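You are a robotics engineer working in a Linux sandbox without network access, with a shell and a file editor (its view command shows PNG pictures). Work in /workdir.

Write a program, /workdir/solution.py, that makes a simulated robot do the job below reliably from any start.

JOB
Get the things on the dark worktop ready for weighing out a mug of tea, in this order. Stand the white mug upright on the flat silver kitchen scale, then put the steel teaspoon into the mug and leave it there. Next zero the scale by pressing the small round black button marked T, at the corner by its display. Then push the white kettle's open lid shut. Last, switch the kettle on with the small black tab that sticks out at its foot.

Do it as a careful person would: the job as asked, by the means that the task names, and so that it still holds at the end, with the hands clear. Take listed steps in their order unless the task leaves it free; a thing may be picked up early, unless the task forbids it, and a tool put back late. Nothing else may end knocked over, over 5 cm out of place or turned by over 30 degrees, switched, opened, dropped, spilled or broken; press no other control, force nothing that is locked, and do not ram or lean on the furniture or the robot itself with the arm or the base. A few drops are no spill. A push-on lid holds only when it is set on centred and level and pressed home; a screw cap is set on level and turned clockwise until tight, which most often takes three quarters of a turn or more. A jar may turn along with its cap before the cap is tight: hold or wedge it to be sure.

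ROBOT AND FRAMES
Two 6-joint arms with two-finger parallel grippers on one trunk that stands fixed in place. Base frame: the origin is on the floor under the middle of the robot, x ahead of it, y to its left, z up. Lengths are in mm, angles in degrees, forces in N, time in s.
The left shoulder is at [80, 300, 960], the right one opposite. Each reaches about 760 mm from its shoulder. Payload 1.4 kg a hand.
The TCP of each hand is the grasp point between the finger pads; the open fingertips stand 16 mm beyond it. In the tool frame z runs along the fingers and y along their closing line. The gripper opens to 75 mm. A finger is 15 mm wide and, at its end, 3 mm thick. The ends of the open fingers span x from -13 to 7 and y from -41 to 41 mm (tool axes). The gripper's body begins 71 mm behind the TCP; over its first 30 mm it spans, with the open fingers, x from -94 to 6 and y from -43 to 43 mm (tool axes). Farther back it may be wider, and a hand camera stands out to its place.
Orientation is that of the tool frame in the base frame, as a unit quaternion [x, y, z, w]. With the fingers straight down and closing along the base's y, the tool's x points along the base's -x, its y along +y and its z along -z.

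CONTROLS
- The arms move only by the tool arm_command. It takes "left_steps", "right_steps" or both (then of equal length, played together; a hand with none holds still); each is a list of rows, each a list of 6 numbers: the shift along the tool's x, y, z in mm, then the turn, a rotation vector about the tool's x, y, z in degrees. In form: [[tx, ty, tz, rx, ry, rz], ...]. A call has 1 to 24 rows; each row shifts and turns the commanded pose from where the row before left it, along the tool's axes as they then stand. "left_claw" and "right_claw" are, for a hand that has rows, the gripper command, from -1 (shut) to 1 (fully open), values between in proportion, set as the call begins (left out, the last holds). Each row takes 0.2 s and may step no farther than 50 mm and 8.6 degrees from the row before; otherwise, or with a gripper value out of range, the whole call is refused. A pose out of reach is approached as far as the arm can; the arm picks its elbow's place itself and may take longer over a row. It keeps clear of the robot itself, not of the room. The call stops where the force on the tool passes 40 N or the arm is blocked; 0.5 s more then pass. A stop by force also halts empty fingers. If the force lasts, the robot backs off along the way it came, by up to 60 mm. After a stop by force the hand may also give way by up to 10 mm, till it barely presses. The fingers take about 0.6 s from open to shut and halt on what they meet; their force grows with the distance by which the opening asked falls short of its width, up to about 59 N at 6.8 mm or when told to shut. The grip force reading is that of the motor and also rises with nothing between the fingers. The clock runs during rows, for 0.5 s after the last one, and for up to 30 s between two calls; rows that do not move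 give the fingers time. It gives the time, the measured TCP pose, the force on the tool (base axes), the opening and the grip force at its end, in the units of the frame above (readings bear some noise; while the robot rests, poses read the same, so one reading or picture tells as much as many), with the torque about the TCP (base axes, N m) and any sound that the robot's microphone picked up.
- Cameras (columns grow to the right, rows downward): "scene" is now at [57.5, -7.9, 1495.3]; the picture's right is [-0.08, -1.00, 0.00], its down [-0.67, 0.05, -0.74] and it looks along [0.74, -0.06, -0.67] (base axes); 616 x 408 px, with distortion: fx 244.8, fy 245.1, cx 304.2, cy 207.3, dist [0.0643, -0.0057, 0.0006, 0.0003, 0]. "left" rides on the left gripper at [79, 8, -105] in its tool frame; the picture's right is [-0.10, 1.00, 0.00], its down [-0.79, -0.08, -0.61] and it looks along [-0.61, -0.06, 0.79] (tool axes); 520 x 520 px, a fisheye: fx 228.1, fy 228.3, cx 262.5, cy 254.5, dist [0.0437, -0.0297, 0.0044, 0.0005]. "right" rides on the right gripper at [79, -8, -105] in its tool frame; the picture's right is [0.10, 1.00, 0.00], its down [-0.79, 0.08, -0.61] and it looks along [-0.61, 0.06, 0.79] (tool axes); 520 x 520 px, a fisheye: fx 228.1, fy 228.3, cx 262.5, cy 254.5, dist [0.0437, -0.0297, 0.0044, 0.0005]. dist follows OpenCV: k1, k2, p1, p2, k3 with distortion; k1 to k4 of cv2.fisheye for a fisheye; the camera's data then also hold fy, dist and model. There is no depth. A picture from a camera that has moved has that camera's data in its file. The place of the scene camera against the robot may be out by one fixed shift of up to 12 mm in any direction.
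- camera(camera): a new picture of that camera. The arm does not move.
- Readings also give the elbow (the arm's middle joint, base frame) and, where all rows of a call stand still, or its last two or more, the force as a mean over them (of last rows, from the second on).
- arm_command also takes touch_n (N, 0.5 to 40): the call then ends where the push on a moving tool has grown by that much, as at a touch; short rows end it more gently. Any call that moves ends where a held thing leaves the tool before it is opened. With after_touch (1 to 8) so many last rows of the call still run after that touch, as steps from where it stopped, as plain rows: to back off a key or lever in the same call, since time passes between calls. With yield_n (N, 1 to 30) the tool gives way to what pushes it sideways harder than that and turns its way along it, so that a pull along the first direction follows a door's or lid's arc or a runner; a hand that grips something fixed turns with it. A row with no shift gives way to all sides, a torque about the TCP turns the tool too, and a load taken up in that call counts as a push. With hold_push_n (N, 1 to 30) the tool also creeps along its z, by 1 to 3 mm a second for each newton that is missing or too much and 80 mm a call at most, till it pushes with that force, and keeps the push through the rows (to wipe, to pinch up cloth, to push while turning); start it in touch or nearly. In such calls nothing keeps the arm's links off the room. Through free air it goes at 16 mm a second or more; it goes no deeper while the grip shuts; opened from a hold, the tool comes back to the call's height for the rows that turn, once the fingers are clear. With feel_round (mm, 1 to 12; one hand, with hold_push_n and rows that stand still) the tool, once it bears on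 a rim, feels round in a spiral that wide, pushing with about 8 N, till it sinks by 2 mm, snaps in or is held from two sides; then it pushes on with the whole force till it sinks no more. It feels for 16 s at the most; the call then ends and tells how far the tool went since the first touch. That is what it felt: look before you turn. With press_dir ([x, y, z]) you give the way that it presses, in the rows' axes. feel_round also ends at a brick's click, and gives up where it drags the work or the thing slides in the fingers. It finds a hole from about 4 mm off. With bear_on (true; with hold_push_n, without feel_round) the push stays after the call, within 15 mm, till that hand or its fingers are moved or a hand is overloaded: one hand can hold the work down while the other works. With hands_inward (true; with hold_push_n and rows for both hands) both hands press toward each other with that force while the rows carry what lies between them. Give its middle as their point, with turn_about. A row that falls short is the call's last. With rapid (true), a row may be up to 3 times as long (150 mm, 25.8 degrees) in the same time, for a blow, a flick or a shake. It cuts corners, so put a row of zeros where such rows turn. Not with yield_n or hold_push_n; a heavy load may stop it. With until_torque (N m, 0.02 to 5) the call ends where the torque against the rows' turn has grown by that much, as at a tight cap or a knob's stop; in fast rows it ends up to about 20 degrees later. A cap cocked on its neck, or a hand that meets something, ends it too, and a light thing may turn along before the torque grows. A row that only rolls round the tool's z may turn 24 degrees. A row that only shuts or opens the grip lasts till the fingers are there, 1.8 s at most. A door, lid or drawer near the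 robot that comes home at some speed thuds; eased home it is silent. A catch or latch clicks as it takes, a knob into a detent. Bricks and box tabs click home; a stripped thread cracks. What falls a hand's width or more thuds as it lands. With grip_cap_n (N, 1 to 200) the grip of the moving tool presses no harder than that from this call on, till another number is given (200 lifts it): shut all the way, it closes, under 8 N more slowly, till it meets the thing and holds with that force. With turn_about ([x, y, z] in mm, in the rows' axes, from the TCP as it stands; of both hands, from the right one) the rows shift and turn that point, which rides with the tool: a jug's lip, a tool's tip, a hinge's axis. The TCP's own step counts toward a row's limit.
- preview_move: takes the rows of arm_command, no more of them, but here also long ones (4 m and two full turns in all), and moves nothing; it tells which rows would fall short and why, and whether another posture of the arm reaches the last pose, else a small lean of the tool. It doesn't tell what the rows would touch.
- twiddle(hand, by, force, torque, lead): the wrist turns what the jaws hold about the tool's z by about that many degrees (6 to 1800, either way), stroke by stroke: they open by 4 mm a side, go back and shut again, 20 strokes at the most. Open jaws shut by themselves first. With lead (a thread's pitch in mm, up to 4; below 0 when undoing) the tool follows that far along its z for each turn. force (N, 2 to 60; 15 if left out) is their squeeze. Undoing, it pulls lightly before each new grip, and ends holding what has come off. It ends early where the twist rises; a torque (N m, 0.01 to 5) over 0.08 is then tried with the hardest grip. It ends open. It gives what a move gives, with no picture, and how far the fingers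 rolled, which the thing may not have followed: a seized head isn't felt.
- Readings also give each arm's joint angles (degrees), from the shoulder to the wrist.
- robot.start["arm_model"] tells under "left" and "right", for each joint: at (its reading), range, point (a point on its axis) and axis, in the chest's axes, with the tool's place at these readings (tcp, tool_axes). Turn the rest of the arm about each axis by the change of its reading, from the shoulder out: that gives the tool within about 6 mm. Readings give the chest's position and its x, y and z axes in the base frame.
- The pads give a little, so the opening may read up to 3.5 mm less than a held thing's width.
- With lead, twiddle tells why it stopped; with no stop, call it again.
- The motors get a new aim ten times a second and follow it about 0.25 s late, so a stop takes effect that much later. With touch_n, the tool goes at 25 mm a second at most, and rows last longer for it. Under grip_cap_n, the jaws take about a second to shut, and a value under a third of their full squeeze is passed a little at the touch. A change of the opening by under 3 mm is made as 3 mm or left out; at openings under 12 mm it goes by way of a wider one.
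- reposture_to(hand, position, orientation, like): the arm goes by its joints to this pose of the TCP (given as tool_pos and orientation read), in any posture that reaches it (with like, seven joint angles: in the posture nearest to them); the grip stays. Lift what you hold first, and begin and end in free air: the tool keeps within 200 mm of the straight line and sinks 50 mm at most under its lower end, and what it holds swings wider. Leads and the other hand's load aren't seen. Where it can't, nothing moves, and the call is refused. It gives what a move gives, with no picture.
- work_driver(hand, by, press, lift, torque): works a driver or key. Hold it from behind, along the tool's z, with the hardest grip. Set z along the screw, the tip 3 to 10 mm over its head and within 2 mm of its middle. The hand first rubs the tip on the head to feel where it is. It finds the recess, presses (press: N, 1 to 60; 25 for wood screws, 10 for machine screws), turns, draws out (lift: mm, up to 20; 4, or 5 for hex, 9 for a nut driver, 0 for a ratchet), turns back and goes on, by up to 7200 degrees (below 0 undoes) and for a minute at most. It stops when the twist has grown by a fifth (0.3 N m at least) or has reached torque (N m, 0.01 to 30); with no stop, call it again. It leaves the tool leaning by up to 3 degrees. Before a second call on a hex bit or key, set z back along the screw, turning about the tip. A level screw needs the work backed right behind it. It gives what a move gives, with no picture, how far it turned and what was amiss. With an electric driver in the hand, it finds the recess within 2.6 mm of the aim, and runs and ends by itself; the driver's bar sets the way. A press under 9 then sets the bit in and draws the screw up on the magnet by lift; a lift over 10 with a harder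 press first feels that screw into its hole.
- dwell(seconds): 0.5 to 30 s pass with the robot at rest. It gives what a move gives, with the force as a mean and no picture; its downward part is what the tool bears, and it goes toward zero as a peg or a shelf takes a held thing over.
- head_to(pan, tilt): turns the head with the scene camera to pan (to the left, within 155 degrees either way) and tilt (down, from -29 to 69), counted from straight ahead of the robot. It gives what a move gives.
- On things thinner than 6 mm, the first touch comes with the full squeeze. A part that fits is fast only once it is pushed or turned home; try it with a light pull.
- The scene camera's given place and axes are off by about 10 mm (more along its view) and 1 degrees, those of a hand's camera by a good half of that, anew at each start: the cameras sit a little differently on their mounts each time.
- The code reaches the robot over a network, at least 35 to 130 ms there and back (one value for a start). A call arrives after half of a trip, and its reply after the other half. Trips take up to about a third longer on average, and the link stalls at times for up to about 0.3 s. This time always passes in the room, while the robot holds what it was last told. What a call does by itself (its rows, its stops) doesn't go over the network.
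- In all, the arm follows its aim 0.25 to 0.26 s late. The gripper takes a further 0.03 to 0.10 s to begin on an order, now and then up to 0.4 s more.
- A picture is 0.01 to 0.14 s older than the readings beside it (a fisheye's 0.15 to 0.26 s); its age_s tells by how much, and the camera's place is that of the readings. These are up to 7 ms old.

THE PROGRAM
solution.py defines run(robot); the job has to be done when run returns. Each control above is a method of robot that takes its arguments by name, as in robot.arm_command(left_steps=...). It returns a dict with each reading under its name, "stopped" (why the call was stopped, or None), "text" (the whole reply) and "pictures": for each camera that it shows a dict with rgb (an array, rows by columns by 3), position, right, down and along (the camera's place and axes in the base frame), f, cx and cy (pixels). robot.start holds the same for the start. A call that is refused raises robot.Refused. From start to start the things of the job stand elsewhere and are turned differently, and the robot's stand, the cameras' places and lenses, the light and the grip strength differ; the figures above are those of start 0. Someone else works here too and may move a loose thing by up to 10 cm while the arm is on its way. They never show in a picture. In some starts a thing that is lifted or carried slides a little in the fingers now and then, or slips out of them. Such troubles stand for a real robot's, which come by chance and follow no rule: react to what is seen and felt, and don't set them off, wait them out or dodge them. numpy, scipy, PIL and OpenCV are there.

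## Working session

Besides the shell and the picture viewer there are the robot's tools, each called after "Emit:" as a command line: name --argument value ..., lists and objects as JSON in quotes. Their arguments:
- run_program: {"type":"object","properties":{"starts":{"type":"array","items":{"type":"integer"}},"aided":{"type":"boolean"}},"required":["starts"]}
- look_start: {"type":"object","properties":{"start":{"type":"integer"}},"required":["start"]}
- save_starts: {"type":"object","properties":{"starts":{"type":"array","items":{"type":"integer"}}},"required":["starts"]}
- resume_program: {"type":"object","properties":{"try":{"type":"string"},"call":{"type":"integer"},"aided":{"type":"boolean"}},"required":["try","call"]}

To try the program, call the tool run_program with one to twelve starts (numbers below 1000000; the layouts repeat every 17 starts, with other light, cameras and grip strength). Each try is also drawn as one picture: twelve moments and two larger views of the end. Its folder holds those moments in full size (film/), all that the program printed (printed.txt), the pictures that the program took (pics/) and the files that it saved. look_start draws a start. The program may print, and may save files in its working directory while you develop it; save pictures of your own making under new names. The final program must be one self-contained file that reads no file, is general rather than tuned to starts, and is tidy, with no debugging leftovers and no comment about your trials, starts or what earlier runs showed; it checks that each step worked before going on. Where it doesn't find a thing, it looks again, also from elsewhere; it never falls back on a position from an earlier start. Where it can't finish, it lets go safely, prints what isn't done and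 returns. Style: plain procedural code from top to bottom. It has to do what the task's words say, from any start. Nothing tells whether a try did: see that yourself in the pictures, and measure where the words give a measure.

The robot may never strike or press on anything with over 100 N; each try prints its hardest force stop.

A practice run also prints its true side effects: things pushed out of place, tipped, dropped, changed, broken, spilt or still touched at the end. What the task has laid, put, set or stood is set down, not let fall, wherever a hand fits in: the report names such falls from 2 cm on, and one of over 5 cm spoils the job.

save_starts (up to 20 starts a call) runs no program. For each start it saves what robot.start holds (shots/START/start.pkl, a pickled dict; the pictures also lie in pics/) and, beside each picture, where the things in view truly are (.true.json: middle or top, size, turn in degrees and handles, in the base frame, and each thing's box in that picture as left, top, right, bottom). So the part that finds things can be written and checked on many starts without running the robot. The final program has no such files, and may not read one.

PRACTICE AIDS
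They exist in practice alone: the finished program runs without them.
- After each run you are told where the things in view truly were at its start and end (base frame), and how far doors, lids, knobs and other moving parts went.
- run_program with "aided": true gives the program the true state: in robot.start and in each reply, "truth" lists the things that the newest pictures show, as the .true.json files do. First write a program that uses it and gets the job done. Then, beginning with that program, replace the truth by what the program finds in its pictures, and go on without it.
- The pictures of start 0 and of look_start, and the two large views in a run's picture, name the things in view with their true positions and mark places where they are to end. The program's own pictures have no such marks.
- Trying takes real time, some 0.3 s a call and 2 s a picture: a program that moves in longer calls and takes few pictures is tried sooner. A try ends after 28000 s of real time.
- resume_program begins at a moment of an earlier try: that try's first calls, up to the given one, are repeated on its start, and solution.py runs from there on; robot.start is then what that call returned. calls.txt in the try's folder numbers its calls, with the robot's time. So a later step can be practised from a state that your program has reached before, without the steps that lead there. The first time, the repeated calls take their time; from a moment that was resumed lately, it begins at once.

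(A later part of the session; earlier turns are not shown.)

```bash
cd /workdir && wc -l dev/p*.py dev/debug.py && cat dev/p1*.py dev/p2*.py
```

```text
  179 dev/p1.py
  219 dev/p2.py
  282 dev/p3.py
  223 dev/p4.py
  126 dev/p5.py
  289 dev/p6.py
   73 dev/debug.py
 1391 total
"""Gets a mug, a teaspoon, a kitchen scale and a kettle ready for weighing out tea.

The hand cameras survey the worktop, whose speckle ties all pictures into one map and shows
where each hand truly is. Every step looks again from close by, acts, and checks its result.
Poses are 4x4 matrices in the base frame; lengths are in mm and angles in degrees.
"""

from types import SimpleNamespace

import cv2
import numpy as np
from scipy.optimize import least_squares
from scipy.spatial import ConvexHull
from scipy.spatial.distance import cdist
from scipy.spatial.transform import Rotation

X, Y, UP = np.eye(3)
SIDE = {"left": 1, "right": -1}
WORKTOP = np.array([[350.0, -640.0], [880.0, 420.0]])
FULL_OPENING = 75.0
FINGERTIP = np.array([7.0, 0.0, 16.0])
JOINT_LOW = np.array([-100, -80, 39.5, -85, -82, -114])
JOINT_HIGH = np.array([100, 110, 160, 85, 82, 114])
WRIST_STOPS = np.array([86.5, 86.5, 116.5])
JOINT_STIFFNESS = np.array([80.0, 80, 80, 10, 10, 10])  # N m a radian

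MUG_RADIUS, MUG_HEIGHT, MUG_FLOOR, MUG_WALL = 39.0, 95.0, 7.0, 4.0
SCALE_HALF, SCALE_HEIGHT = np.array([85.0, 110.0]), 18.0
PAN, BUTTON, DISPLAY = np.array([[0.0, 18, 0], [55, -86, 3], [-2, -86, 0]])
HINGE, TAB_YAW, GAUGE_YAW = np.array([62.0, 0, 215]), -60.0, -102.5
SPOON_TIP = np.array([70.0, 0.0, 7.0])


class Stuck(Exception):
    """A step cannot be finished."""


# ---------------------------------------------------------------- geometry

def unit(v):
    return v / np.linalg.norm(v, axis=-1, keepdims=True)


def heading(degrees):
    a = np.radians(degrees)
    return np.stack([np.cos(a), np.sin(a), 0 * a], -1)


def bearing(v):
    return np.degrees(np.arctan2(v[..., 1], v[..., 0]))


def wrap(degrees):
    return (degrees + 180) % 360 - 180


def shift(offset):
    offset = np.asarray(offset, float)
    pose = np.zeros(offset.shape[:-1] + (4, 4)) + np.eye(4)
    pose[..., :3, 3] = offset
    return pose


def turn(axis, degrees):
    """Turn about one of the axes X, Y and UP."""
    a, k = np.radians(degrees), axis.argmax()
    i, j = (k + 1) % 3, (k + 2) % 3
    pose = np.zeros(np.shape(a) + (4, 4)) + np.eye(4)
    pose[..., i, i] = pose[..., j, j] = np.cos(a)
    pose[..., j, i], pose[..., i, j] = np.sin(a), -np.sin(a)
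    return pose


def frame(position, axes):
    pose = shift(position)
    pose[..., :3, :3] = axes
    return pose


def origin(pose):
    return pose[..., :3, 3]


def invert(pose):
    return np.linalg.inv(pose)


def apply(pose, points):
    moved = np.atleast_2d(points) @ pose[..., :3, :3].swapaxes(-1, -2) + pose[..., None, :3, 3]
    return moved[..., 0, :] if np.ndim(points) == 1 else moved


def nudge(pose, change):
    """Shift a pose by change[:3] and turn it about its own origin by change[3:], both in base axes."""
    axes = Rotation.from_rotvec(change[..., 3:], degrees=True).as_matrix() @ pose[..., :3, :3]
    return frame(origin(pose) + change[..., :3], axes)


def gap(a, b):
    """The nudge that takes pose a to pose b."""
    twist = Rotation.from_matrix(b[..., :3, :3] @ a[..., :3, :3].swapaxes(-1, -2))
    return np.concatenate([origin(b) - origin(a), twist.as_rotvec(degrees=True)], -1)


def combinations(*choices):
    return [column.ravel().astype(float) for column in np.meshgrid(*choices, indexing="ij")]


def grid(low, high, step, z):
    x, y = np.meshgrid(np.arange(low[0], high[0], step), np.arange(low[1], high[1], step), indexing="ij")
    return np.dstack([x, y, np.full(x.shape, float(z))])


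def around(point, radius, step):
    """Points on a level square about a point, as a list."""
    return point + grid([-radius] * 2, [radius + step / 2] * 2, step, 0).reshape(-1, 3)


def pointing(yaw, tilt):
    """Fingers leaning from straight down by tilt toward yaw, and closing on a level line."""
    return turn(UP, yaw) @ turn(Y, 180 - np.asarray(tilt))


# ---------------------------------------------------------------- the arms

def shoulder(hand):
    return np.array([60.0, 300.0 * SIDE[hand], 960.0])


def pose_of(hand, joints):
    j = np.moveaxis(joints, -1, 0)
    return (shift(shoulder(hand)) @ turn(UP, j[0]) @ shift(20 * X) @ turn(Y, j[1]) @ shift(264 * UP)
            @ turn(Y, j[2] - 13.76) @ shift(252.2 * UP) @ turn(Y, j[3] + 13.76) @ shift(74 * UP)
            @ turn(X, -j[4]) @ turn(UP, j[5]) @ shift([44.1, 0, 166.3]))


def joints_of(hand, pose):
    x, z = pose[..., :3, 0], pose[..., :3, 2]
    wrist = origin(pose) - 166.3 * z - 44.1 * x - shoulder(hand)
    azimuth = bearing(wrist)
    out, across = heading(azimuth), heading(azimuth + 90)
    pitch = np.arctan2((z * out).sum(-1), z[..., 2]) % (2 * np.pi)
    swing_axis = out * np.cos(pitch)[..., None] - UP * np.sin(pitch)[..., None]
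    swing = np.arcsin(np.clip((z * across).sum(-1), -1, 1))
    roll = np.arctan2((np.cross(swing_axis, x) * z).sum(-1), (swing_axis * x).sum(-1))
    far, high = (wrist * out).sum(-1) - 74 * np.sin(pitch) - 20, wrist[..., 2] - 74 * np.cos(pitch)
    bend = np.arccos(np.clip((far ** 2 + high ** 2 - 264 ** 2 - 252.2 ** 2) / (2 * 264 * 252.2), -1, 1))
    lift = np.arctan2(far, high) - np.arctan2(252.2 * np.sin(bend), 264 + 252.2 * np.cos(bend))
    elbow = bend + np.radians(13.76)
    return np.degrees(np.stack([np.radians(azimuth), lift, elbow, pitch - lift - elbow, swing, roll], -1))


def read_pose(job, hand):
    return frame(job.reply[hand + "_tool_pos"], Rotation.from_quat(job.reply[hand + "_orientation"]).as_matrix())


def true_pose(job, hand):
    """The readings, corrected by the joints' offsets and by what the last picture showed."""
    return nudge(pose_of(hand, joints_of(hand, read_pose(job, hand)) + job.bias[hand]), job.drift[hand])


def as_read(job, hand, pose):
    return pose_of(hand, joints_of(hand, nudge(pose, -job.drift[hand])) - job.bias[hand])


def braced(hand, poses, point, force):
    """The aims at which the soft joints keep these poses while a point of the tool exerts a force."""
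    joints = joints_of(hand, poses)
    levers = apply(pose_of(hand, joints[..., None, :] + np.eye(6)), point) - apply(poses, point)[..., None, :]
    torques = levers @ force / np.radians(1000)
    return pose_of(hand, joints + np.degrees(torques / JOINT_STIFFNESS))


def opening(job, hand):
    return job.reply[hand + "_width"]


def holding(job, hand):
    return 0.5 < opening(job, hand) < 18


# ---------------------------------------------------------------- pictures and the map

def blur(image, sigma):
    return cv2.GaussianBlur(image, (0, 0), sigma)


def project(view, points, place=None):
    place = view["place"] if place is None else place
    c = (points - origin(place)) @ place[:3, :3]
    r, k = np.hypot(c[..., 0], c[..., 1]) + 1e-9, view["dist"]
    if view["model"] == "fisheye":
        a = np.arctan2(r, c[..., 2])
        q = np.minimum(a, 1.3) ** 2
        a = a * (1 + q * (k[0] + q * (k[1] + q * (k[2] + q * k[3]))))
        x, y = c[..., 0] * a / r, c[..., 1] * a / r
    else:
        z = np.maximum(c[..., 2], r / 2)
        x, y = c[..., 0] / z, c[..., 1] / z
        q = x * x + y * y
        g = 1 + q * (k[0] + q * (k[1] + q * k[4]))
        x, y = (x * g + 2 * k[2] * x * y + k[3] * (q + 2 * x * x), y * g + 2 * k[3] * x * y + k[2] * (q + 2 * y * y))
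    return np.stack([view["f"] * x + view["cx"], view["fy"] * y + view["cy"]], -1)


def pixels(image, at, outside=0.0):
    flat = np.float32(at).reshape(-1, at.shape[-2], 2)
    parts = [cv2.remap(image, flat[i:i + 30000], None, cv2.INTER_LINEAR, borderValue=(outside,) * 4)
             for i in range(0, len(flat), 30000)]
    return np.concatenate(parts).reshape(at.shape[:-1] + image.shape[2:])


def shade(view, points, layer="log"):
    """Log brightness (or another layer) at points in space; NaN where the picture doesn't show them."""
    return pixels(view[layer], project(view, points), np.nan)


def sharpness(view, points):
    """The weight of a view for spots on the worktop, which falls as its pixels there grow coarse."""
    to = points - origin(view["place"])
    far = np.linalg.norm(to, axis=-1)
    return np.minimum(1.5 * view["f"] / far * np.sqrt(np.abs(to[..., 2]) / far), 1.3) ** 4


def grain(image):
    """The direction of the edge at each pixel, as a doubled angle, less that of its neighbourhood."""
    g = np.nan_to_num(cv2.Sobel(image, cv2.CV_32F, 1, 0) + 1j * cv2.Sobel(image, cv2.CV_32F, 0, 1))
    g = g * g / (np.abs(g) ** 2 + 0.3)
    g = np.float32(np.dstack([g.real, g.imag]))
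    return blur(g, 0.5) - blur(g, 9)


def new_view(picture, hand, tool, width):
    """A picture with its camera's place, and with the hand's own parts blanked out."""
    axes = np.column_stack([picture["right"], picture["down"], picture["along"]])
    place = frame(picture["position"], Rotation.from_matrix(axes).as_matrix())
    view = dict(picture, hand=hand, place=place, given=place)
    rgb = np.float32(picture["rgb"])
    blank = np.zeros(rgb.shape[:2], np.float32)
    if hand:
        view["joints"], view["mount"] = joints_of(hand, tool), invert(tool) @ place
        rows, columns = np.indices(blank.shape)
        blank[np.hypot(columns - blank.shape[1] / 2, rows - blank.shape[0] / 2) > 0.485 * len(blank)] = 1
        w = width / 2
        part = np.array([[12, w - 7, 24], [12, w + 10, 22], [12, w + 39, -62], [12, 76, -62], [12, 76, -90],
                         [12, 55, -140], [12, 0, -140], [12, 0, -50], [-40, max(w - 12, 0), -50]])
        for sign in (1, -1):
            cv2.fillPoly(blank, [np.int32(project(view, part * [1, sign, 1], view["mount"]))], 1)
    blank[blank > 0] = np.nan
    view["grey"] = rgb.mean(2)
    view["log"] = blur(np.log(view["grey"] + 4), 0.6) + blank
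    view["blue"] = blur(np.log((rgb[..., 2] + 6) / (rgb[..., 0] + 6)), 1.0) + blank
    view["grain"] = grain(view["log"]) + blank[..., None]
    return view


def camera_mount(views):
    """Where the camera truly sits on the hand, from the outline of the open fingers."""
    brightest = blur(np.log(np.max([view["grey"] for view in views], 0) + 4), 0.6)
    z, end = np.linspace(14, -24, 16), np.linspace(37.5, 39.5, 6)
    outer = np.column_stack([0 * z + 7, np.interp(z, [-48, -11, 16], [60, 44.5, 40]), z])
    inner = np.column_stack([np.interp(z, [-35, 0, 16], [-38.5, -16, -4]), 0 * z + 37.5, z])
    points = np.vstack([outer, inner, np.column_stack([0 * end + 7, end, 0 * end + 15.7])])
    outward = np.repeat([Y, -Y, 1.5 * UP], [16, 16, 6], 0)
    points, outward = (np.vstack([part, part * [1, -1, 1]]) for part in (points, outward))
    view, offset = views[0], np.zeros(3)
    for count, step, reach in ((12, 2.0, 2.0), (5, 0.8, 1.2), (5, 0.25, 1.0)):
        offsets = offset + step * np.column_stack(combinations(*[np.arange(-count, count + 1)] * 3))
        outside, inside = (pixels(brightest, project(view, points + side * outward - offsets[:, None], view["mount"]))
                           for side in (reach, -reach))
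        offset = offsets[np.minimum(outside - inside, 1).mean(1).argmax()]
    return shift(offset) @ view["mount"]


def find_features(view, top):
    """Speckles of the worktop, found in the picture as it would look from straight above."""
    eye = origin(view["place"])
    step, half = (1.5, 450) if view["hand"] else (2.0, 600)
    points = grid((330, eye[1] - half), (880, eye[1] + half), step, top)
    image = shade(view, points)
    valid = np.isfinite(image) & (np.linalg.norm(points - eye, axis=2) < max(3.3 * (eye[2] - top), 300))
    image = np.nan_to_num(image, nan=np.nanmedian(view["log"]))
    image = np.uint8(np.clip(128 + 130 * (image - blur(image, 25 / step)), 0, 255))
    sift = cv2.SIFT_create(2500, contrastThreshold=0.02)
    spots = {k.pt: k for k in sift.detect(image, cv2.erode(np.uint8(valid), np.ones((9, 9))))}
    spots = [cv2.KeyPoint(*k.pt, k.size, 0, k.response, k.octave) for k in spots.values() if 3 < k.size * step < 25]
    spots, view["looks"] = sift.compute(image, spots)
    cells = np.array([(k.pt[1] - 0.25, k.pt[0] - 0.25, 0) for k in spots]).reshape(-1, 3)
    view["rays"] = unit(points[0, 0] + step * cells - eye) @ view["place"][:3, :3]


def on_plane(place, rays, z):
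    along = rays @ place[:3, :3].T
    return origin(place) + along * (z - place[2, 3]) / np.minimum(along[:, 2:], -0.02)


def shared_rays(a, b, top):
    """The rays along which two views see the same speckles, or None."""
    if min(len(a["rays"]), len(b["rays"])) < 20:
        return None
    pa, pb = (on_plane(view["place"], view["rays"], top)[:, :2] for view in (a, b))
    pairs = cv2.BFMatcher().knnMatch(a["looks"], b["looks"], 2, mask=np.uint8(cdist(pa, pb) < 150), compactResult=True)
    pairs = np.array([(m[0].queryIdx, m[0].trainIdx) for m in pairs if len(m) == 2 and m[0].distance < 0.8 * m[1].distance])
    if len(pairs) < 20:
        return None
    homography, good = cv2.findHomography(pa[pairs[:, 0]], pb[pairs[:, 1]], cv2.RANSAC, 2.5)
    if homography is None or good.sum() < 16:
        return None
    pairs = pairs[good.ravel() > 0][::1 + good.sum() // 200]
    return a["rays"][pairs[:, 0]], b["rays"][pairs[:, 1]]


def mismatch(place_a, place_b, rays_a, rays_b, top):
    """By how many pixels, roughly, each pair of rays fails to meet on the worktop."""
    a, b = on_plane(place_a, rays_a, top), on_plane(place_b, rays_b, top)
    to_a, to_b = a - origin(place_a), b - origin(place_b)
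    far_a, far_b = (np.linalg.norm(to, axis=1, keepdims=True) for to in (to_a, to_b))
    sight = np.where(far_a > far_b, to_a / far_a, to_b / far_b)
    return (a - b - sight * ((a - b) * sight).sum(1, keepdims=True)) * 400 / np.hypot(far_a, far_b)


def build_map(job, views):
    """Fits the views' places, the worktop's height and the joints' offsets; outlines the worktop."""
    links = []
    for i, view in enumerate(views):
        find_features(view, job.top)
        links += [(i, j, rays) for j in range(i) if (rays := shared_rays(view, views[j], job.top))]
    if len(links) < len(views):
        return False
    places = np.array([view["place"] for view in views])
    members = {hand: [i for i, view in enumerate(views) if view["hand"] == hand] for hand in (*SIDE, None)}

    def unpack(x):
        return job.top + x[0], dict(zip(SIDE, x[1:13].reshape(2, 6))), nudge(places, x[13:].reshape(-1, 6))

    def errors(x):
        top, bias, fitted = unpack(x)
        out = [mismatch(fitted[i], fitted[j], *rays, top) for i, j, rays in links]
        out = [e / (1 + e * e) ** 0.25 for e in out]
        out += [gap(views[i]["given"], fitted[i]) / [10, 10, 10, 1, 1, 1] for i in members[None]]
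        for hand in SIDE:
            tools = pose_of(hand, np.array([views[i]["joints"] for i in members[hand]]) + bias[hand])
            out.append(gap(tools, fitted[members[hand]] @ invert(job.mount[hand])) / [2, 2, 2, 0.5, 0.5, 0.5])
            out.append(bias[hand] / [1, 1.5, 1.5, 4, 3, 3])
        return np.concatenate([e.ravel() for e in out])

    job.top, job.bias, fitted = unpack(least_squares(errors, np.zeros(13 + 6 * len(views)), max_nfev=30, ftol=1e-6).x)
    for view, place in zip(views, fitted):
        view["place"] = place
    bare = [on_plane(fitted[i], rays[0], job.top)[np.abs(mismatch(fitted[i], fitted[j], *rays, job.top)).max(1) < 1.5]
            for i, j, rays in links]
    job.keys, job.edges = views, ConvexHull(np.vstack(bare)[:, :2]).equations
    return True


def inland(job, points):
    """How far points lie inside the worktop's outline."""
    return -(points[..., :2] @ job.edges[:, :2].T + job.edges[:, 2]).max(-1)


def resting(job, points):
    """Points brought to the height of what lies under them: the scale or the worktop."""
    on_scale = (np.abs(apply(invert(job.scale), points))[..., :2] < SCALE_HALF).all(-1)
    return points * [1, 1, 0] + UP * (job.top + SCALE_HEIGHT * on_scale)[..., None]


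def locate(job, view):
    """Corrects a view's place by the speckles it shares with the map."""
    find_features(view, job.top)
    keys = sorted(job.keys, key=lambda key: np.linalg.norm(origin(key["place"]) - origin(view["place"])))[:4]
    links = [(key["place"], rays) for key in keys if (rays := shared_rays(view, key, job.top))]
    if sum(len(rays[0]) for _, rays in links) < 40:
        return False

    def errors(change):
        place = nudge(view["place"], change)
        return np.concatenate([mismatch(place, other, *rays, job.top).ravel() for other, rays in links]
                              + [change / [5, 5, 5, 1.5, 1.5, 1.5]])

    view["place"] = nudge(view["place"], least_squares(errors, np.zeros(6), loss="soft_l1").x)
    return True


def look(job, hand):
    """A picture from a hand (or, with None, the head) at rest, placed in the map if there is one."""
    job.reply = job.robot.dwell(seconds=0.6)
    picture = job.robot.camera(camera=hand or "scene")["pictures"][hand or "scene"]
    if not hand:
        view = new_view(picture, None, None, 0)
        if job.keys:
            view["place"] = job.keys[0]["place"]
        return view
    view = new_view(picture, hand, read_pose(job, hand), opening(job, hand))
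    if job.keys:
        view["place"] = true_pose(job, hand) @ job.mount[hand]
        if locate(job, view):
            job.drift[hand] = gap(pose_of(hand, view["joints"] + job.bias[hand]), view["place"] @ invert(job.mount[hand]))
    return view
```

```bash
cd /workdir && sed -n 120,200p runs/023_start72/log.txt; cat runs/023_start72/printed.txt
```

```text
    #109 t216 r W32 tip[609.3 -114.5 37.3] F-1 lag[-1 -1 7 0 -1 0] w31.9 g0   
    #110 t218 r  tip[610.1 -114.3 44.9] F-0 lag[-1 -1 9 1 -1 0] w31.9 g0    miss[-0 0 -1]
    #111 t220 r  tip[645.8 -79.4 26.0] F-1 lag[1 2 -3 0 0 -0] w31.9 g0    miss[-2 -4 11]
    #112 t222 r  tip[648.2 -76.6 18.3] F-1 lag[-0 3 -5 -0 0 -0] w31.9 g0    miss[1 -0 2]
    #113 t224 r  tip[648.8 -76.0 17.8] F1 lag[-1 2 -7 -0 1 -0] w31.9 g0    miss[1 0 3]
    #114 t225 r  tip[648.4 -75.6 15.4] F0 lag[-2 2 -8 -0 1 -0] w31.9 g0    miss[1 0 0]
    #115 t227 r  tip[648.1 -75.1 8.2] F6 lag[-3 1 -18 -1 1 -0] w31.9 g1    miss[1 1 11]
    #116 t229 r  tip[647.8 -75.0 7.7] F5 lag[-3 1 -18 -1 1 -0] w31.9 g0    EXERT -1.0
    #117 t232 r W0 tip[650.0 -73.9 2.0] F2 lag[-4 -0 -12 -0 2 -0] w1.7 g19   
    #118 t234 r  tip[650.7 -73.5 2.5] F-0 lag[-5 -1 -13 -1 2 -0] w1.7 g19    EXERT 0.2
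    #119 t237 r  tip[643.1 -77.4 25.8] F-1 lag[-1 1 2 0 0 -0] w1.7 g19    miss[-4 -1 -14]
    #120 t239 r  tip[644.8 -76.5 35.8] F-3 lag[1 1 4 0 -1 -0] w1.7 g19    miss[-2 -0 -2]
    #121 t240 r  tip[647.7 -76.5 36.7] F-1 lag[-0 1 7 1 -1 -0] w1.7 g19    miss[1 -0 -3]
  = True (0.1s)
  deliver 
    #122 t244 r  tip[571.2 29.5 45.4] F0 lag[-59 119 -5 0 -1 3] w1.7 g20   
    #123 t248 r  tip[515.3 148.6 45.1] F-2 lag[-2 1 -5 -0 1 -0] w1.7 g19    miss[2 -1 5]
    #125 LOOK 22 right drift[1.8 -4.0 -7.1 -1.3 0.2 0.4]
    #126 t251 r  tip[514.7 148.5 38.8] F-0 lag[-2 2 -3 0 0 -0] w1.7 g19    miss[0 -1 -2]
    #127 t254 r  tip[516.3 151.6 3.6] F2 lag[-5 0 -7 -0 1 -0] w1.7 g19    miss[3 2 4]
    #128 t255 r  tip[517.3 152.4 3.5] F3 lag[-6 -1 -7 -1 1 0] w1.7 g19    EXERT -0.0
  = None (0.8s)
  #129 t257 r  tip[517.3 152.3 3.4] F3 lag[-6 -1 -7 -1 1 0] w1.7 g19    EXERT 0.0
  #130 t259 r W13 tip[519.2 152.8 5.5] F2 lag[-8 -1 -9 -1 2 0] w13.7 g0   
  #131 t262 r W32 tip[524.3 152.0 9.7] F1 lag[-12 -0 -13 -1 3 1] w31.6 g0   
  #132 t264 r  tip[482.6 107.9 44.1] F0 lag[-2 -2 5 1 0 0] w31.9 g0    miss[-10 2 -18]
  #133 t266 r W75 tip[482.2 106.5 42.9] F1 lag[-2 -0 7 1 -0 0] w75.0 g0   
  search spoon near 519 178 913
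    #134 t270 r  tip[531.7 -228.9 94.6] F-0 lag[-222 -252 40 11 11 -62] w75.0 g0   
    #135 t274 r  tip[307.5 -480.8 133.7] F4 lag[-6 -0 -1 1 0 -1] w75.0 g0    miss[6 0 1]
    #136 t278 l  tip[512.8 168.6 146.8] F-4 lag[3 -2 -1 0 -0 0] w75.0 g0    miss[-3 2 1]
    #138 LOOK 23 left drift[-0.7 -0.3 -0.3 0.0 -0.1 0.1]
    #139 t282 l  tip[507.0 156.6 147.9] F0 lag[0 1 -4 1 1 0] w75.0 g0    miss[-0 -1 4]
    #141 LOOK 24 left drift[-1.0 -1.6 0.5 0.4 -0.2 -0.1]
    #142 t287 l  tip[512.2 164.5 167.6] F-3 lag[1 1 -0 -0 -0 -0] w75.0 g0    miss[-1 -1 0]
    #144 LOOK 25 left drift[-0.6 -1.1 -0.9 -0.3 0.4 -0.1]
  = [514 180 913 yaw 97] (2.1s)
  plan_transfer spoon[514 180 913 yaw 97]
  = left final=True cost 2.1 goal [653 180 1020 yaw 180] J[-21 36 68 59 -5 63] -> J[-15 26 111 -56 12 1] (0.2s)
  #145 t293 l  tip[502.9 172.3 74.8] F2 lag[-1 -1 -6 1 1 -1] w75.0 g0    miss[1 1 7]
  #147 LOOK 26 left drift[-0.8 -1.2 0.3 -0.4 0.3 0.1]
  seen_in_place 
  = None (0.0s)
  search spoon near 514 180 913
    #148 t298 l  tip[508.9 166.8 134.4] F-1 lag[2 2 11 -0 -2 1] w75.0 g0    miss[-1 -2 -11]
    #150 LOOK 27 left drift[-1.1 -2.5 -0.6 0.0 0.0 -0.2]
    #151 t302 l  tip[502.9 158.9 145.1] F-0 lag[-1 0 -1 1 0 0] w75.0 g0    miss[1 -0 1]
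    #153 LOOK 28 left drift[-0.9 -1.6 0.5 0.6 -0.2 -0.2]
    #154 t308 l  tip[507.4 166.2 168.2] F-3 lag[0 1 -1 -0 0 -0] w75.0 g0    miss[-0 -1 1]
    #156 LOOK 29 left drift[-0.8 -1.2 -0.7 -0.2 0.5 -0.1]
  = [540 249 913 yaw 98] (2.0s)
  plan_transfer spoon[540 249 913 yaw 98]
#157 t315 l  tip[302.2 480.0 131.0] F2 lag[-1 1 2 0 -0 1] w75.0 g0    miss[1 -1 -2]
Stopped: neither arm can move the spoon. Not done: put the spoon into the mug, zero the scale, shut the kettle's lid, switch the kettle on.
```

```bash
cd /workdir && cat dev/p3.py dev/p4.py
```

```text
# ---------------------------------------------------------------- finding the things

MUG_SHAPE = ((37.0, 5.0), (39.5, 95.5))
KETTLE_SHAPE = ((78.5, 32.0), (70.0, 125.0))


def nearness(view, points):
    return np.minimum(1, 300 / np.linalg.norm(points - origin(view["place"]), axis=-1)) ** 2


def contrast(view, points, outward):
    """How much brighter it is inside an outline than outside, from -1 to 1; NaN where unseen."""
    return np.tanh((shade(view, points - outward) - shade(view, points + outward)) / 0.5)


def along_edge(view, points, ahead):
    """How well the picture's edges at points run toward the points ahead."""
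    at = project(view, points)
    way = (project(view, ahead) - at) @ [1, 1j]
    way = -way * way / (np.abs(way) ** 2 + 1e-9)
    g = pixels(view["grain"], at, np.nan)
    return g[..., 0] * way.real + g[..., 1] * way.imag


def round_score(views, feet, shape, reach, rim):
    """How well a white, round body with these (radius, height) ends, and maybe a rim, fits at each of the feet."""
    (r0, z0), (r1, z1) = shape
    side, arc = np.linspace(0.05, 0.95, 8), np.linspace(-0.85, 0.85, 10)
    level = np.r_[side, side, 0 * arc, [1] * 20 * rim][:, None]
    rise = np.r_[0 * side, 0 * side, -np.cos(arc * 1.5), np.tile(np.cos(arc * 1.5), 2 * rim)][:, None]
    total, weight = 0, 0
    for view in views:
        to = origin(view["place"]) - feet
        far = np.hypot(to[:, :1], to[:, 1:2])
        edge = np.degrees(np.arccos(r0 / np.maximum(far, r0)))
        angles = bearing(to)[:, None] + np.hstack([edge + 0 * side, -edge + 0 * side, edge * arc] + [180 + edge * arc, edge * arc] * rim)
        radial = heading(angles)
        points = feet[:, None] + radial * (r0 + (r1 - r0) * level) + UP * (z0 + (z1 - z0) * level)
        fit = along_edge(view, points, points + np.where(rise == 0, UP, heading(angles + 90)))
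        outward = unit(radial + UP * rise) * np.maximum(reach, far / 230)[..., None]
        fit[:, :36] += contrast(view, points[:, :36], outward[:, :36])
        total, weight = total + nearness(view, feet) * np.nan_to_num(fit).mean(1), weight + nearness(view, feet)
    return total / weight


def find_round(views, feet, shape, rim):
    found = []
    score = round_score(views, feet, shape, 5.0, rim)
    for _ in range(3):
        foot = feet[score.argmax()]
        score[np.linalg.norm(feet - foot, axis=1) < 30] = -1
        for step, reach in ((2.0, 3.0), (0.5, 1.5)):
            near = around(foot, 4 * step, step)
            foot = near[round_score(views, near, shape, reach, rim).argmax()]
        found.append((round_score(views, foot[None], shape, 3.0, rim)[0], foot))
    return max(found, key=lambda entry: entry[0])


def swung(view, foot, yaws, profile):
    """A bar with a (radius, height) profile, at each yaw about a foot: its points, its way, and the way across it."""
    points = foot + heading(yaws)[:, None] * profile[:, :1] + UP * profile[:, 1:]
    way = unit(np.gradient(points, axis=1))
    return points, way, unit(np.cross(way, points - origin(view["place"])))


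def mug_handle(views, foot):
    """The handle's yaw; where no view shows it, one at which the mug would hide it."""
    yaws, arc = np.arange(0, 360, 3.0), np.radians(np.linspace(-80, 80, 16))
    profile, total = np.column_stack([42 + 30 * np.cos(arc), 54 + 29 * np.sin(arc)]), 0 * yaws
    for view in views:
        points, way, across = swung(view, foot, yaws, profile)
        body = shade(view, foot + 25 * heading(yaws) + 40 * UP)
        if np.isfinite(body).any():
            edges = [along_edge(view, points + side * across, points + side * across + way) for side in (5, -5)]
            dark = np.clip((np.nanmedian(body) - shade(view, points) - 0.25) / 0.4, 0, 1)
            sight = points - foot + np.arange(10, 130, 12)[:, None, None, None] * unit(origin(view["place"]) - points)
            hidden = ((np.hypot(sight[..., 0], sight[..., 1]) < MUG_RADIUS) & (sight[..., 2] < MUG_HEIGHT)).any(0)
            score = np.nan_to_num(np.minimum(*edges) + np.mean(edges, 0) - 0.05 - 0.5 * dark)
            total = total + nearness(view, foot) * np.where(hidden, 0, score).mean(1)
    return yaws[np.argmax(total)]


def find_mug(job, views, low, high):
    feet = resting(job, grid(low, high, 6.0, 0).reshape(-1, 3))
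    feet = feet[(inland(job, feet) > -40) & (np.linalg.norm((feet - origin(job.kettle))[:, :2], axis=1) > 115)]
    score, foot = find_round(views, feet, MUG_SHAPE, 1)
    return shift(foot) @ turn(UP, mug_handle(views, foot)) if score > 0.26 else None


def find_kettle(job, views, low, high):
    """The kettle's pose, with its x toward the handle, which shows roughly, and the water gauge finely, how it is turned."""
    score, foot = find_round(views, grid(low, high, 7.0, job.top).reshape(-1, 3), KETTLE_SHAPE, 0)
    yaws, total = np.arange(0, 360, 0.5), 0
    handle = np.array([[85, 196], [100, 196], [115, 190]] + [[127, z] for z in range(175, 80, -15)] + [[115, 62], [100, 58]])
    gauge = np.linspace([76, 60], [68, 150], 8)
    for view in views:
        points, _, across = swung(view, foot, yaws, handle)
        darker = (shade(view, points + 18 * across) + shade(view, points - 18 * across)) / 2 - shade(view, points)
        total = total + nearness(view, foot) * np.nan_to_num(np.tanh(darker / 0.7)).mean(1)
        facing = heading(yaws + GAUGE_YAW) @ unit(origin(view["place"]) - foot) > 0.4
        for side in (1, -1):
            points = swung(view, foot, yaws + GAUGE_YAW + 9.5 * side, gauge)[0]
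            inward = -2.5 * side * heading(yaws + GAUGE_YAW + 90)[:, None]
            total = total + nearness(view, foot) * facing * np.nan_to_num(contrast(view, points, inward)).mean(1)
    return shift(foot) @ turn(UP, yaws[np.argmax(total)]) if score > 0.45 else None


def find_button(views, guess, within):
    ring, spots = heading(np.arange(0, 360, 15.0)), around(guess, within, 0.7)
    score = -np.mean([np.nan_to_num(contrast(view, spots[:, None] + 10 * ring - UP, 2 * ring)).mean(1) for view in views], 0)
    return score.max(), spots[score >= score.max() - 0.02].mean(0)


def find_scale(job, views, low, high):
    """The pose of the scale's top: a plain bright oblong with a black button at one corner."""
    z, low, high = job.top + SCALE_HEIGHT, np.maximum(low - 130, WORKTOP[0]), np.minimum(high + 130, WORKTOP[1])
    points = grid(low, high, 4.0, z)
    layers = np.array([np.where(sharpness(view, points) > 0.002, shade(view, points), np.nan) for view in views])
    layers -= np.array([np.nanmedian(view["log"]) for view in views])[:, None, None]
    mean = np.float32(np.nansum(layers, 0) / np.maximum(np.isfinite(layers).sum(0), 1))
    plain = np.clip(mean / 0.4, -1, 1) - 2 * np.clip(np.sqrt(blur((mean - blur(mean, 1.5)) ** 2, 1)) / 0.08, 0, 1)
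    cells, rough = grid((-168, -168), (169, 169), 4.0, 0), []
    for yaw in range(0, 180, 5):
        out = (np.abs(apply(turn(UP, -yaw), cells))[..., :2] - SCALE_HALF).max(2)
        inside, ring = (out < -5) & (out > -40), (out > 5) & (out < 25)
        score = cv2.filter2D(plain, -1, np.float32(inside / inside.sum() - ring / ring.sum()))
        rough.append((score.max(), *points.reshape(-1, 3)[score.argmax(), :2], yaw))
    _, x, y, yaw = max(rough)
    return fit_scale(sorted(views, key=lambda view: -sharpness(view, np.array([x, y, z])))[:3], shift([x, y, z]) @ turn(UP, yaw))


def scale_score(views, poses, reach):
    """How well the scale's bright outline fits at each pose."""
    s = np.linspace(-0.8, 0.8, 16)
    edge = np.vstack([np.column_stack(side) for e in (-1, 1) for side in ((s, 0 * s + e, 0 * s), (0 * s + e, s, 0 * s))])
    points, outward = apply(poses, edge * [*SCALE_HALF, 0]), reach * np.trunc(edge) @ poses[..., :3, :3].swapaxes(-1, -2)
    return np.mean([np.nan_to_num(contrast(view, points, outward)).mean(-1) for view in views], 0)


def fit_scale(views, pose):
    for step in (4.0, 1.5, 0.5):
        x, y, yaw = combinations(*[np.arange(-3, 4) * step] * 3)
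        poses = pose @ shift(np.column_stack([x, y, 0 * x])) @ turn(UP, yaw / 2)
        pose = poses[scale_score(views, poses, 1 + step).argmax()]
    ends = [(*find_button(views, apply(end, BUTTON), 12), end) for end in pose @ turn(UP, np.array([0, 180]))]
    score, button, pose = max(ends, key=lambda end: end[0])
    return shift(button - apply(pose, BUTTON)) @ pose if min(score, scale_score(views, pose, 3.0)) > 0.25 else None


def spoon_shape():
    """The spoon as it lies, bowl toward +x: points on its middle line, and its half width at each."""
    along = [-68, -55, -40, -20, 0, 15, 24, 30, 38, 47, 58, 66]
    s = np.r_[np.linspace(-67, 21, 24), np.linspace(27, 66, 12)]
    height = np.interp(s, along, [2, 1.5, 3, 7.5, 11.5, 13.5, 12.5, 11, 9, 9.5, 10, 11])
    half = np.interp(s, along, [4, 4, 4, 3, 2.5, 2.5, 3.5, 10.5, 14, 14.5, 12, 6.5])
    return np.column_stack([s, 0 * s, height]), Y * half[:, None]


def spoon_score(views, poses):
    """The spoon shows by its outline, a handle brighter than the worktop, and a grey, glinting bowl."""
    middle, half = spoon_shape()
    total, weight = 0, 0.05
    for view in views:
        edges = [along_edge(view, apply(poses, edge), apply(poses, edge + 0.3 * np.gradient(edge, axis=0)))
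                 for edge in (middle + half, middle - half)]
        at = project(view, apply(poses, np.vstack([middle, middle + half + 5 * Y, middle - half - 5 * Y])))
        on, one, other = np.split(pixels(view["log"], at, np.nan), 3, 1)
        blue, blue_one, blue_other = np.split(pixels(view["blue"], at, np.nan), 3, 1)
        cues = np.array([*edges, np.tanh((on - np.maximum(one, other)) / 0.5), np.tanh(np.abs(np.gradient(on, axis=1)) / 0.15),
                         np.tanh((2 * blue - blue_one - blue_other) / 0.4)])
        w = sharpness(view, origin(poses))[:, None] * np.isfinite(cues)
        total, weight = total + w * np.nan_to_num(cues), weight + w
    one, other, ridge, glint, grey = (total / weight).reshape(5, len(poses), 3, 12).mean(3)
    edges = (one + other) / 2
    weakest = np.sort(np.hstack([one, other]), 1)[:, :2].mean(1)
    return (edges[:, :2].mean(1) + edges[:, 2] + 0.55 * weakest
            + 0.3 * ridge[:, :2].mean(1) + 0.4 * glint[:, 2] + 0.25 * grey[:, 2])


def spoon_candidates(job, views, low, high, count):
    step, margin = 2.0, 36
    middle, half = spoon_shape()
    layers = []
    for height in (2.5, 7.0, 11.0):
        points = grid(np.subtract(low, margin * step), np.add(high, margin * step), step, job.top + height)
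        total, weight = 0, 0.05
        for view in views:
            image = shade(view, points) + shade(view, points, "blue")
            w = np.float32(sharpness(view, points) * np.isfinite(image))[..., None]
            plain = np.nan_to_num(image, nan=np.nanmedian(view["log"]))
            total, weight = total + w * np.dstack([blur(grain(image), 0.7), np.tanh(2 * (blur(plain, 0.7) - blur(plain, 4)))]), weight + w
        layers.append(total / weight)
    points = points[margin:-margin, margin:-margin] * [1, 1, 0] + job.top * UP
    best, best_yaw = np.full(points.shape[:2], -1.0), np.zeros(points.shape[:2])
    for yaw in np.arange(0, 360, 4.0):
        cues = [layer @ np.float32([np.cos(np.radians(2 * yaw)), -np.sin(np.radians(2 * yaw)), 1]) for layer in layers]
        spots = np.vstack([middle[:24], middle[24:] + 0.6 * half[24:], middle[24:] - 0.6 * half[24:]])
        sums = np.zeros((4,) + best.shape, np.float32)
        for n, (x, y, z) in enumerate(apply(turn(UP, yaw), spots)):
            i, j, k = round(x / step) + margin, round(y / step) + margin, min(int(z / 4.6), 2)
            sums[n // 12] += (cues[k] if n < 24 else layers[k][..., 2])[i:i + best.shape[0], j:j + best.shape[1]]
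        score = (sums[:2].min(0) + sums[:2].mean(0) + sums[2:].mean(0)) / 36
        best_yaw[score > best] = yaw
        best = np.maximum(best, score)
    poses = (shift(points) @ turn(UP, best_yaw))[best == cv2.dilate(best, np.ones((5, 5)))]
    score = best[best == cv2.dilate(best, np.ones((5, 5)))]
    outline = apply(poses, middle[::5])
    fits = (inland(job, outline).min(1) > -30) & (clearance(job, outline, ("spoon", "top")) > -3)
    return poses[fits][np.argsort(-score[fits])[:count]]


def fit_spoon(views, pose):
    views = sorted(views, key=lambda view: -sharpness(view, origin(pose)))[:3]
    for along, across, swing in ((3.0, 1.5, 1.5), (1.2, 0.6, 0.6)):
        x, y, yaw = combinations(*(np.arange(-2, 3) * step for step in (along, across, swing)))
        poses = pose @ shift(np.column_stack([x, y, 0 * x])) @ turn(UP, yaw)
        score = spoon_score(views, poses)
        pose = poses[score.argmax()]
    return score.max(), pose


def find_spoon(job, views, low, high):
    found = [fit_spoon(views, pose) for pose in spoon_candidates(job, views, low, high, 50)]
    score, pose = max(found, key=lambda entry: entry[0], default=(0, None))
    return pose if score > 0.95 else None


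# ---------------------------------------------------------------- checking the results

def scale_has_moved(job, views):
    offsets = around(0 * UP, 110, 5.0)
    score = scale_score(views, shift(offsets) @ job.scale, 5.0)
    return score.max() > 1.5 * score[np.linalg.norm(offsets, axis=1) < 12].max() + 0.05


def mug_is_on_pan(job):
    return job.mug is not None and np.linalg.norm(origin(job.mug) - apply(job.scale, PAN)) < 30


def spoon_is_in_mug(job, views):
    """Whether one thin rod, leaning on the rim, shows in the views both against the mug's inside and above it."""
    yaw, reach, lean, askew = combinations(np.arange(0, 360, 3), (26, 29, 32, 35), (0.15, 0.3, 0.45, 0.6), np.linspace(-0.3, 0.3, 5))
    way = (UP + lean[:, None] * heading(yaw) + askew[:, None] * heading(yaw + 90))[:, None]
    rod = reach[:, None, None] * heading(yaw)[:, None] + way * np.linspace(-36, 36, 25)[:, None]
    points = origin(job.mug) + MUG_HEIGHT * UP + rod
    total, count = 0, 6
    for view in views:
        sight = origin(view["place"]) - points
        across = unit(np.cross(way, sight))
        inside = np.linalg.norm(rod - sight * rod[..., 2:] / sight[..., 2:], axis=-1) < MUG_RADIUS - MUG_WALL - 2
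        on, beside = (np.array([shade(view, points + side * across) for side in sides]) for sides in ((-1.5, 0, 1.5), (-6, 6)))
        ridge = np.tanh(np.maximum(beside.min(0) - on.min(0), on.max(0) - beside.max(0)) / 0.2)
        edges = [along_edge(view, points + side * across, points + side * across + way) for side in (2.5, -2.5)]
        parts = np.array([inside, ~inside & (rod[..., 2] > 0)])
        total = total + (parts * np.nan_to_num([ridge, np.minimum(*edges) + np.mean(edges, 0)])).sum(-1)
        count = count + parts.sum(-1)
    return (total / count).sum(0).max() > 0.48


def display_reads_zero(job, view):
    """Matches the display against a drawn '0 g'."""
    ring, share = heading(np.arange(0, 360, 15.0)), np.linspace(0, 1, 8)[:, None]
    strokes = np.vstack([[-9.4, 2.4, 0] + ring * [4.3, 6.8, 0], [9.4, 1, 0] + ring * [4.3, 4.8, 0],
                         [13.6, 6, 0] - share * [0, 12, 0], [5, -8.5, 0] + share * [7, 0, 0]])
    cells = grid((-27, -10), (27.5, 10.5), 1.0, 0)
    ink = np.exp(-cdist(cells.reshape(-1, 3), strokes).min(1) ** 2 / 5).reshape(cells.shape[:2])
    seen = shade(view, apply(job.scale @ shift(DISPLAY), grid((-33, -15), (33.5, 15.5), 1.0, 0)))
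    return cv2.matchTemplate(-np.nan_to_num(seen), np.float32(ink), cv2.TM_CCOEFF_NORMED).max() > 0.6


def lid_stands_open(job, view):
    """Whether the black lid shows anywhere over the kettle, darker by far than its body."""
    spots = np.array([[-r, y, 5] for r in (45, 60, 75, 90) for y in (-20, 0, 20)])
    points = apply(job.kettle @ shift(HINGE) @ turn(Y, np.arange(36, 97, 6.0)), spots)
    return (shade(view, points) < np.nanmedian(view["log"]) - 0.7).mean(1).max() > 0.6


def lamp_is_lit(job, view):
    blue = shade(view, apply(job.kettle, around(112 * heading(TAB_YAW) + 36 * UP, 22, 1.5)), "blue")
    return (blue > np.nanmedian(view["blue"]) + 0.5).mean() > 0.03


# ---------------------------------------------------------------- moving

FAST, GENTLE, SLOW = (35.0, 7.0), (14.0, 3.0), (5.0, 1.5)
STILL = [[0.0] * 6]
SHARES = np.linspace(0, 1, 25)[:, None]
NO_LOAD = (FINGERTIP, 0 * UP)


def hand_points(width):
    """Points on the fingers (their tips first), the gripper's body, the wrist and the camera, in the tool frame."""
    w = width / 2
    half = np.array([[7, w + 3, 16], [-4, w + 3, 16], [7, w + 11, -20], [-30, w + 9, -20], [7, w + 25, -50],
                     [-55, w + 25, -45], [-100, w + 10, -58], [6, 60, -78], [-45, 60, -78], [-94, 55, -78], [6, 0, -78],
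                     [-94, 40, -110], [-10, 30, -150], [-80, 30, -150], [-10, 30, -220], [-80, 30, -220],
                     [45, 12, -124], [86, 20, -106], [100, 20, -121], [86, 20, -136]])
    return np.stack([half, half * [1, -1, 1]], 1).reshape(-1, 3)


def posts(pose, parts):
    """Upright cylinders (x, y, radius, top), given as (reach, yaw, radius, height) about a thing."""
    return [(*apply(pose, reach * heading(yaw))[:2], radius, pose[2, 3] + height) for reach, yaw, radius, height in parts]


def clearance(job, points, ignore=()):
    """The least distance from each set of points to the worktop and to what stands on it."""
    standing = []
    if job.kettle is not None:
        standing += posts(job.kettle, [(0, 0, 92, 30), (0, 0, 80, 218), (112, 0, 25, 205), (85, 180, 25, 218), (112, TAB_YAW, 18, 44)])
        if not job.lid_shut:
            standing += posts(job.kettle, [(62, 0, 60, 335)])
    if job.mug is not None and "mug" not in ignore:
        standing += posts(job.mug, [(0, 0, 40, MUG_HEIGHT), (60, 0, 18, 90)] + [(0, 0, 60, 145)] * job.spoon_in)
    if job.spoon is not None and "spoon" not in ignore and not job.spoon_in:
        standing += posts(job.spoon, [(45, 0, 24, 14), (10, 0, 12, 14), (-20, 0, 14, 10), (-55, 0, 16, 8)])
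    z = points[..., 2]
    least = z - (-np.inf if "top" in ignore else job.top)
    for x, y, radius, top in standing:
        least = np.minimum(least, np.maximum(np.hypot(points[..., 0] - x, points[..., 1] - y) - radius, z - top))
    if job.scale is not None and "scale" not in ignore:
        least = np.minimum(least, (np.abs(apply(invert(job.scale), points) + 50 * UP) - [*SCALE_HALF, 50]).max(-1))
    return least.min(-1)


def strain(job, hand, poses):
    """0 for poses well within an arm's range, up to 1 for each joint near a limit, infinite beyond."""
    joints = joints_of(hand, poses) - job.bias[hand]
    spare = np.minimum(joints - JOINT_LOW, JOINT_HIGH - joints)
    return np.where(spare.min(-1) < 0, np.inf, (np.maximum(1 - spare / 14, 0) ** 2).sum(-1))


def crowding(job, costs, poses, points, margin, ignore=()):
    """Adds to the costs of poses for how near their points come to anything."""
    costs, possible = costs.copy(), np.isfinite(costs)
    free = clearance(job, apply(poses[possible], points), ignore)
    costs[possible] += np.where(free < margin, np.inf, np.maximum(1 - (free - margin) / 20, 0) ** 2)
    return costs


def line(start, goal):
    return nudge(start, SHARES * gap(start, goal))


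def sweep(hand, stations):
    """Poses along even turns of the joints through these sets of joint angles."""
    return pose_of(hand, np.vstack([np.linspace(a, b, 25) for a, b in zip(stations, stations[1:])]))


def rows_along(path, speed):
    """Rows for arm_command that ease in and out along a path of poses, in calls that fit."""
    steps = gap(path[:-1], path[1:])
    effort = np.maximum(np.linalg.norm(steps[:, :3], axis=1) / speed[0], np.linalg.norm(steps[:, 3:], axis=1) / speed[1])
    effort = np.r_[0, np.cumsum(effort + 1e-6)]
    calls = int(effort[-1] // 17) + 1
    count = int(effort[-1] / calls + 4)
    pace = np.minimum(np.minimum(np.arange(count), np.arange(count)[::-1]) + 1, 3)
    at = np.interp(np.r_[0, np.cumsum(np.tile(pace, calls))] * effort[-1] / pace.sum() / calls, effort, np.arange(len(path)))
    index = np.minimum(at.astype(int), len(steps) - 1)
    poses = nudge(path[index], steps[index] * (at - index)[:, None])
    return gap(np.eye(4), invert(poses[:-1]) @ poses[1:]).reshape(calls, count, 6).tolist()


def command(job, hand, rows, **options):
    job.reply = job.robot.arm_command(**{hand + "_steps": rows}, **options)
    if job.reply["stopped"]:
        job.aim[hand], job.load[hand] = read_pose(job, hand), NO_LOAD
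    return not job.reply["stopped"]


def steer(job, hand, aims, speed):
    """Takes the commanded pose along a path, as far as the wrist bends; tells whether nothing stopped it."""
    joints = joints_of(hand, aims)
    joints[:, 3:] = np.clip(joints[:, 3:], -WRIST_STOPS, WRIST_STOPS)
    aims = pose_of(hand, joints)
    calls = rows_along(np.concatenate([job.aim[hand][None], aims]), speed)
    job.aim[hand] = aims[-1]
    return all(command(job, hand, rows + STILL) for rows in calls)


def lag(job, hand):
    """How far the hand trails its aim, beyond what its load accounts for."""
    return gap(braced(hand, read_pose(job, hand), *job.load[hand]), job.aim[hand])


def follow(job, hand, path, speed, fresh=False):
    """Moves along a path that begins at the hand, which keeps its lag or, if fresh, sheds it on the way."""
    lags = lag(job, hand) * np.linspace(1, 1 - fresh, len(path))[:, None]
    return steer(job, hand, nudge(braced(hand, as_read(job, hand, path), *job.load[hand]), lags), speed)


def move(job, hand, goal, speed=GENTLE):
    return follow(job, hand, line(true_pose(job, hand), goal), speed)


def miss(job, hand, goal):
    return np.linalg.norm(origin(goal) - origin(true_pose(job, hand)))


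def settle(job, hand, goal, within=2.5):
    """Asks again for the rest of the way, of which friction keeps a part; tells whether the hand got there."""
    for _ in range(4):
        rest = gap(true_pose(job, hand), goal)
        if np.linalg.norm(rest.reshape(2, 3), axis=1).max() < within or not move(job, hand, nudge(goal, -0.15 * rest)):
            break
    return miss(job, hand, goal) < 8


def exert(job, hand, force, point=FINGERTIP):
    """Lets a point of the tool bear upward with a force or, below zero, press down."""
    here, trailing = read_pose(job, hand), lag(job, hand)
    job.load[hand] = (point, force * UP)
    return steer(job, hand, line(job.aim[hand], nudge(braced(hand, here, *job.load[hand]), trailing)), GENTLE)


def set_fingers(job, hand, width, squeeze=200):
    command(job, hand, STILL * 7, grip_cap_n=squeeze, **{hand + "_claw": 2 * width / FULL_OPENING - 1})


def travel(job, hand, goal):
    """Swings an empty hand to a pose by the shortest of several ways that keeps clear of everything."""
    ends, points = np.array([true_pose(job, hand), goal]), hand_points(opening(job, hand))
    need = min(25, clearance(job, apply(ends, points)).min() - 3)
    first, last = joints_of(hand, ends)
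    ways = []
    for rise, back in ((0, 0), (40, 0), (40, 60), (90, 40), (90, 120), (150, 80), (150, 180), (220, 200)):
        raised = shift(rise * UP - back * unit((origin(ends) - shoulder(hand)) * [1, 1, 0])) @ ends
        between = np.clip(joints_of(hand, raised) - job.bias[hand], JOINT_LOW, JOINT_HIGH) + job.bias[hand]
        path = sweep(hand, [first, *between, last] if rise else [first, last])
        ways.append((min(clearance(job, apply(path, points)).min(), need), path))
    free, path = max(ways, key=lambda way: way[0])
    if free < min(need, 5):
        raise Stuck("there is no free way for the %s arm" % hand)
    job.drift[hand] = np.zeros(6)
    if not follow(job, hand, path, FAST, fresh=True):
        raise Stuck("the %s arm met something on its way" % hand)
    if np.linalg.norm(lag(job, hand)[:3]) > 20:
        job.aim[hand] = read_pose(job, hand)


def park(job, hand):
    rest = shift([300, 480 * SIDE[hand], job.top + 150]) @ pointing(25 * SIDE[hand], 30)
    if np.linalg.norm(origin(true_pose(job, hand)) - origin(rest)) > 50:
        travel(job, hand, rest)


def reach(job, hand, goal):
    """Takes an empty hand to a pose, with the other one out of the way."""
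    park(job, "left" if hand == "right" else "right")
    travel(job, hand, goal)


def cheapest(costs, what):
    if not np.isfinite(costs).any():
        raise Stuck("neither arm can " + what)
    return np.unravel_index(np.argmin(costs), np.shape(costs))


def nearer_hand(point):
    return min(SIDE, key=lambda hand: np.linalg.norm(point - shoulder(hand)))


def look_at(job, hand, target, aside=0, far=210, slope=55):
    """A picture of a spot, from as near as can be to this distance, slope and angle to the arm's own direction."""
    swing, tip, distance, tilt = combinations(aside * np.array([1, 0.6, 0.3]) + [0, 15, -15], np.arange(25, 80, 10),
                                              far * np.array([1, 1.2, 1.5, 1.9, 2.4]), np.arange(15, 80, 10))
    yaw = bearing(target - shoulder(hand)) + swing
    poses = shift(target) @ pointing(yaw, 90 - tip) @ shift(-UP * distance[:, None])
    poses = shift(origin(poses)) @ pointing(yaw, tilt) @ shift(-origin(job.mount[hand]))
    costs = (strain(job, hand, poses) + np.abs(swing - aside) / 30 + np.abs(tip - slope) / 20 + 2 * distance / far
             + np.where((tip + tilt > 66) & (tip + tilt < 105), np.abs(tip + tilt - 85) / 60, np.inf))
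    reach(job, hand, poses[cheapest(crowding(job, costs, poses, hand_points(FULL_OPENING), 25), "look there")])
    return look(job, hand)


def steepest(job, hand, point, least_tilt):
    """The pose at a point, heading away from the shoulder, that looks down as far as the arm allows."""
    poses = shift(point) @ pointing(bearing(point - shoulder(hand)), np.arange(least_tilt, 80.0, 4))
    return poses[np.isfinite(strain(job, hand, poses)).argmax()]


def survey(job, forward, height, sideways):
    """Pictures of the whole worktop, from the head and from three places with each hand."""
    for hand in SIDE:
        park(job, hand)
    views = [look(job, None)]
    for hand, stations in (("left", (330, 180, 30)), ("right", (-430, -260, -90))):
        for y in stations:
            travel(job, hand, steepest(job, hand, np.array([forward, y + sideways, job.top + height]), 28))
            views.append(look(job, hand))
        park(job, hand)
    return views


def begin(robot):
    """What the program knows; the worktop's height is a first guess, which the map replaces."""
    job = SimpleNamespace(robot=robot, reply=robot.start, top=905.0, keys=[], edges=None, mount={},
                          kettle=None, scale=None, mug=None, spoon=None, scale_moved=False, spoon_in=False, lid_shut=False)
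    job.bias = {hand: np.zeros(6) for hand in SIDE}
    job.drift = {hand: np.zeros(6) for hand in SIDE}
    job.aim = {hand: read_pose(job, hand) for hand in SIDE}
    job.load = {hand: NO_LOAD for hand in SIDE}
    return job
```

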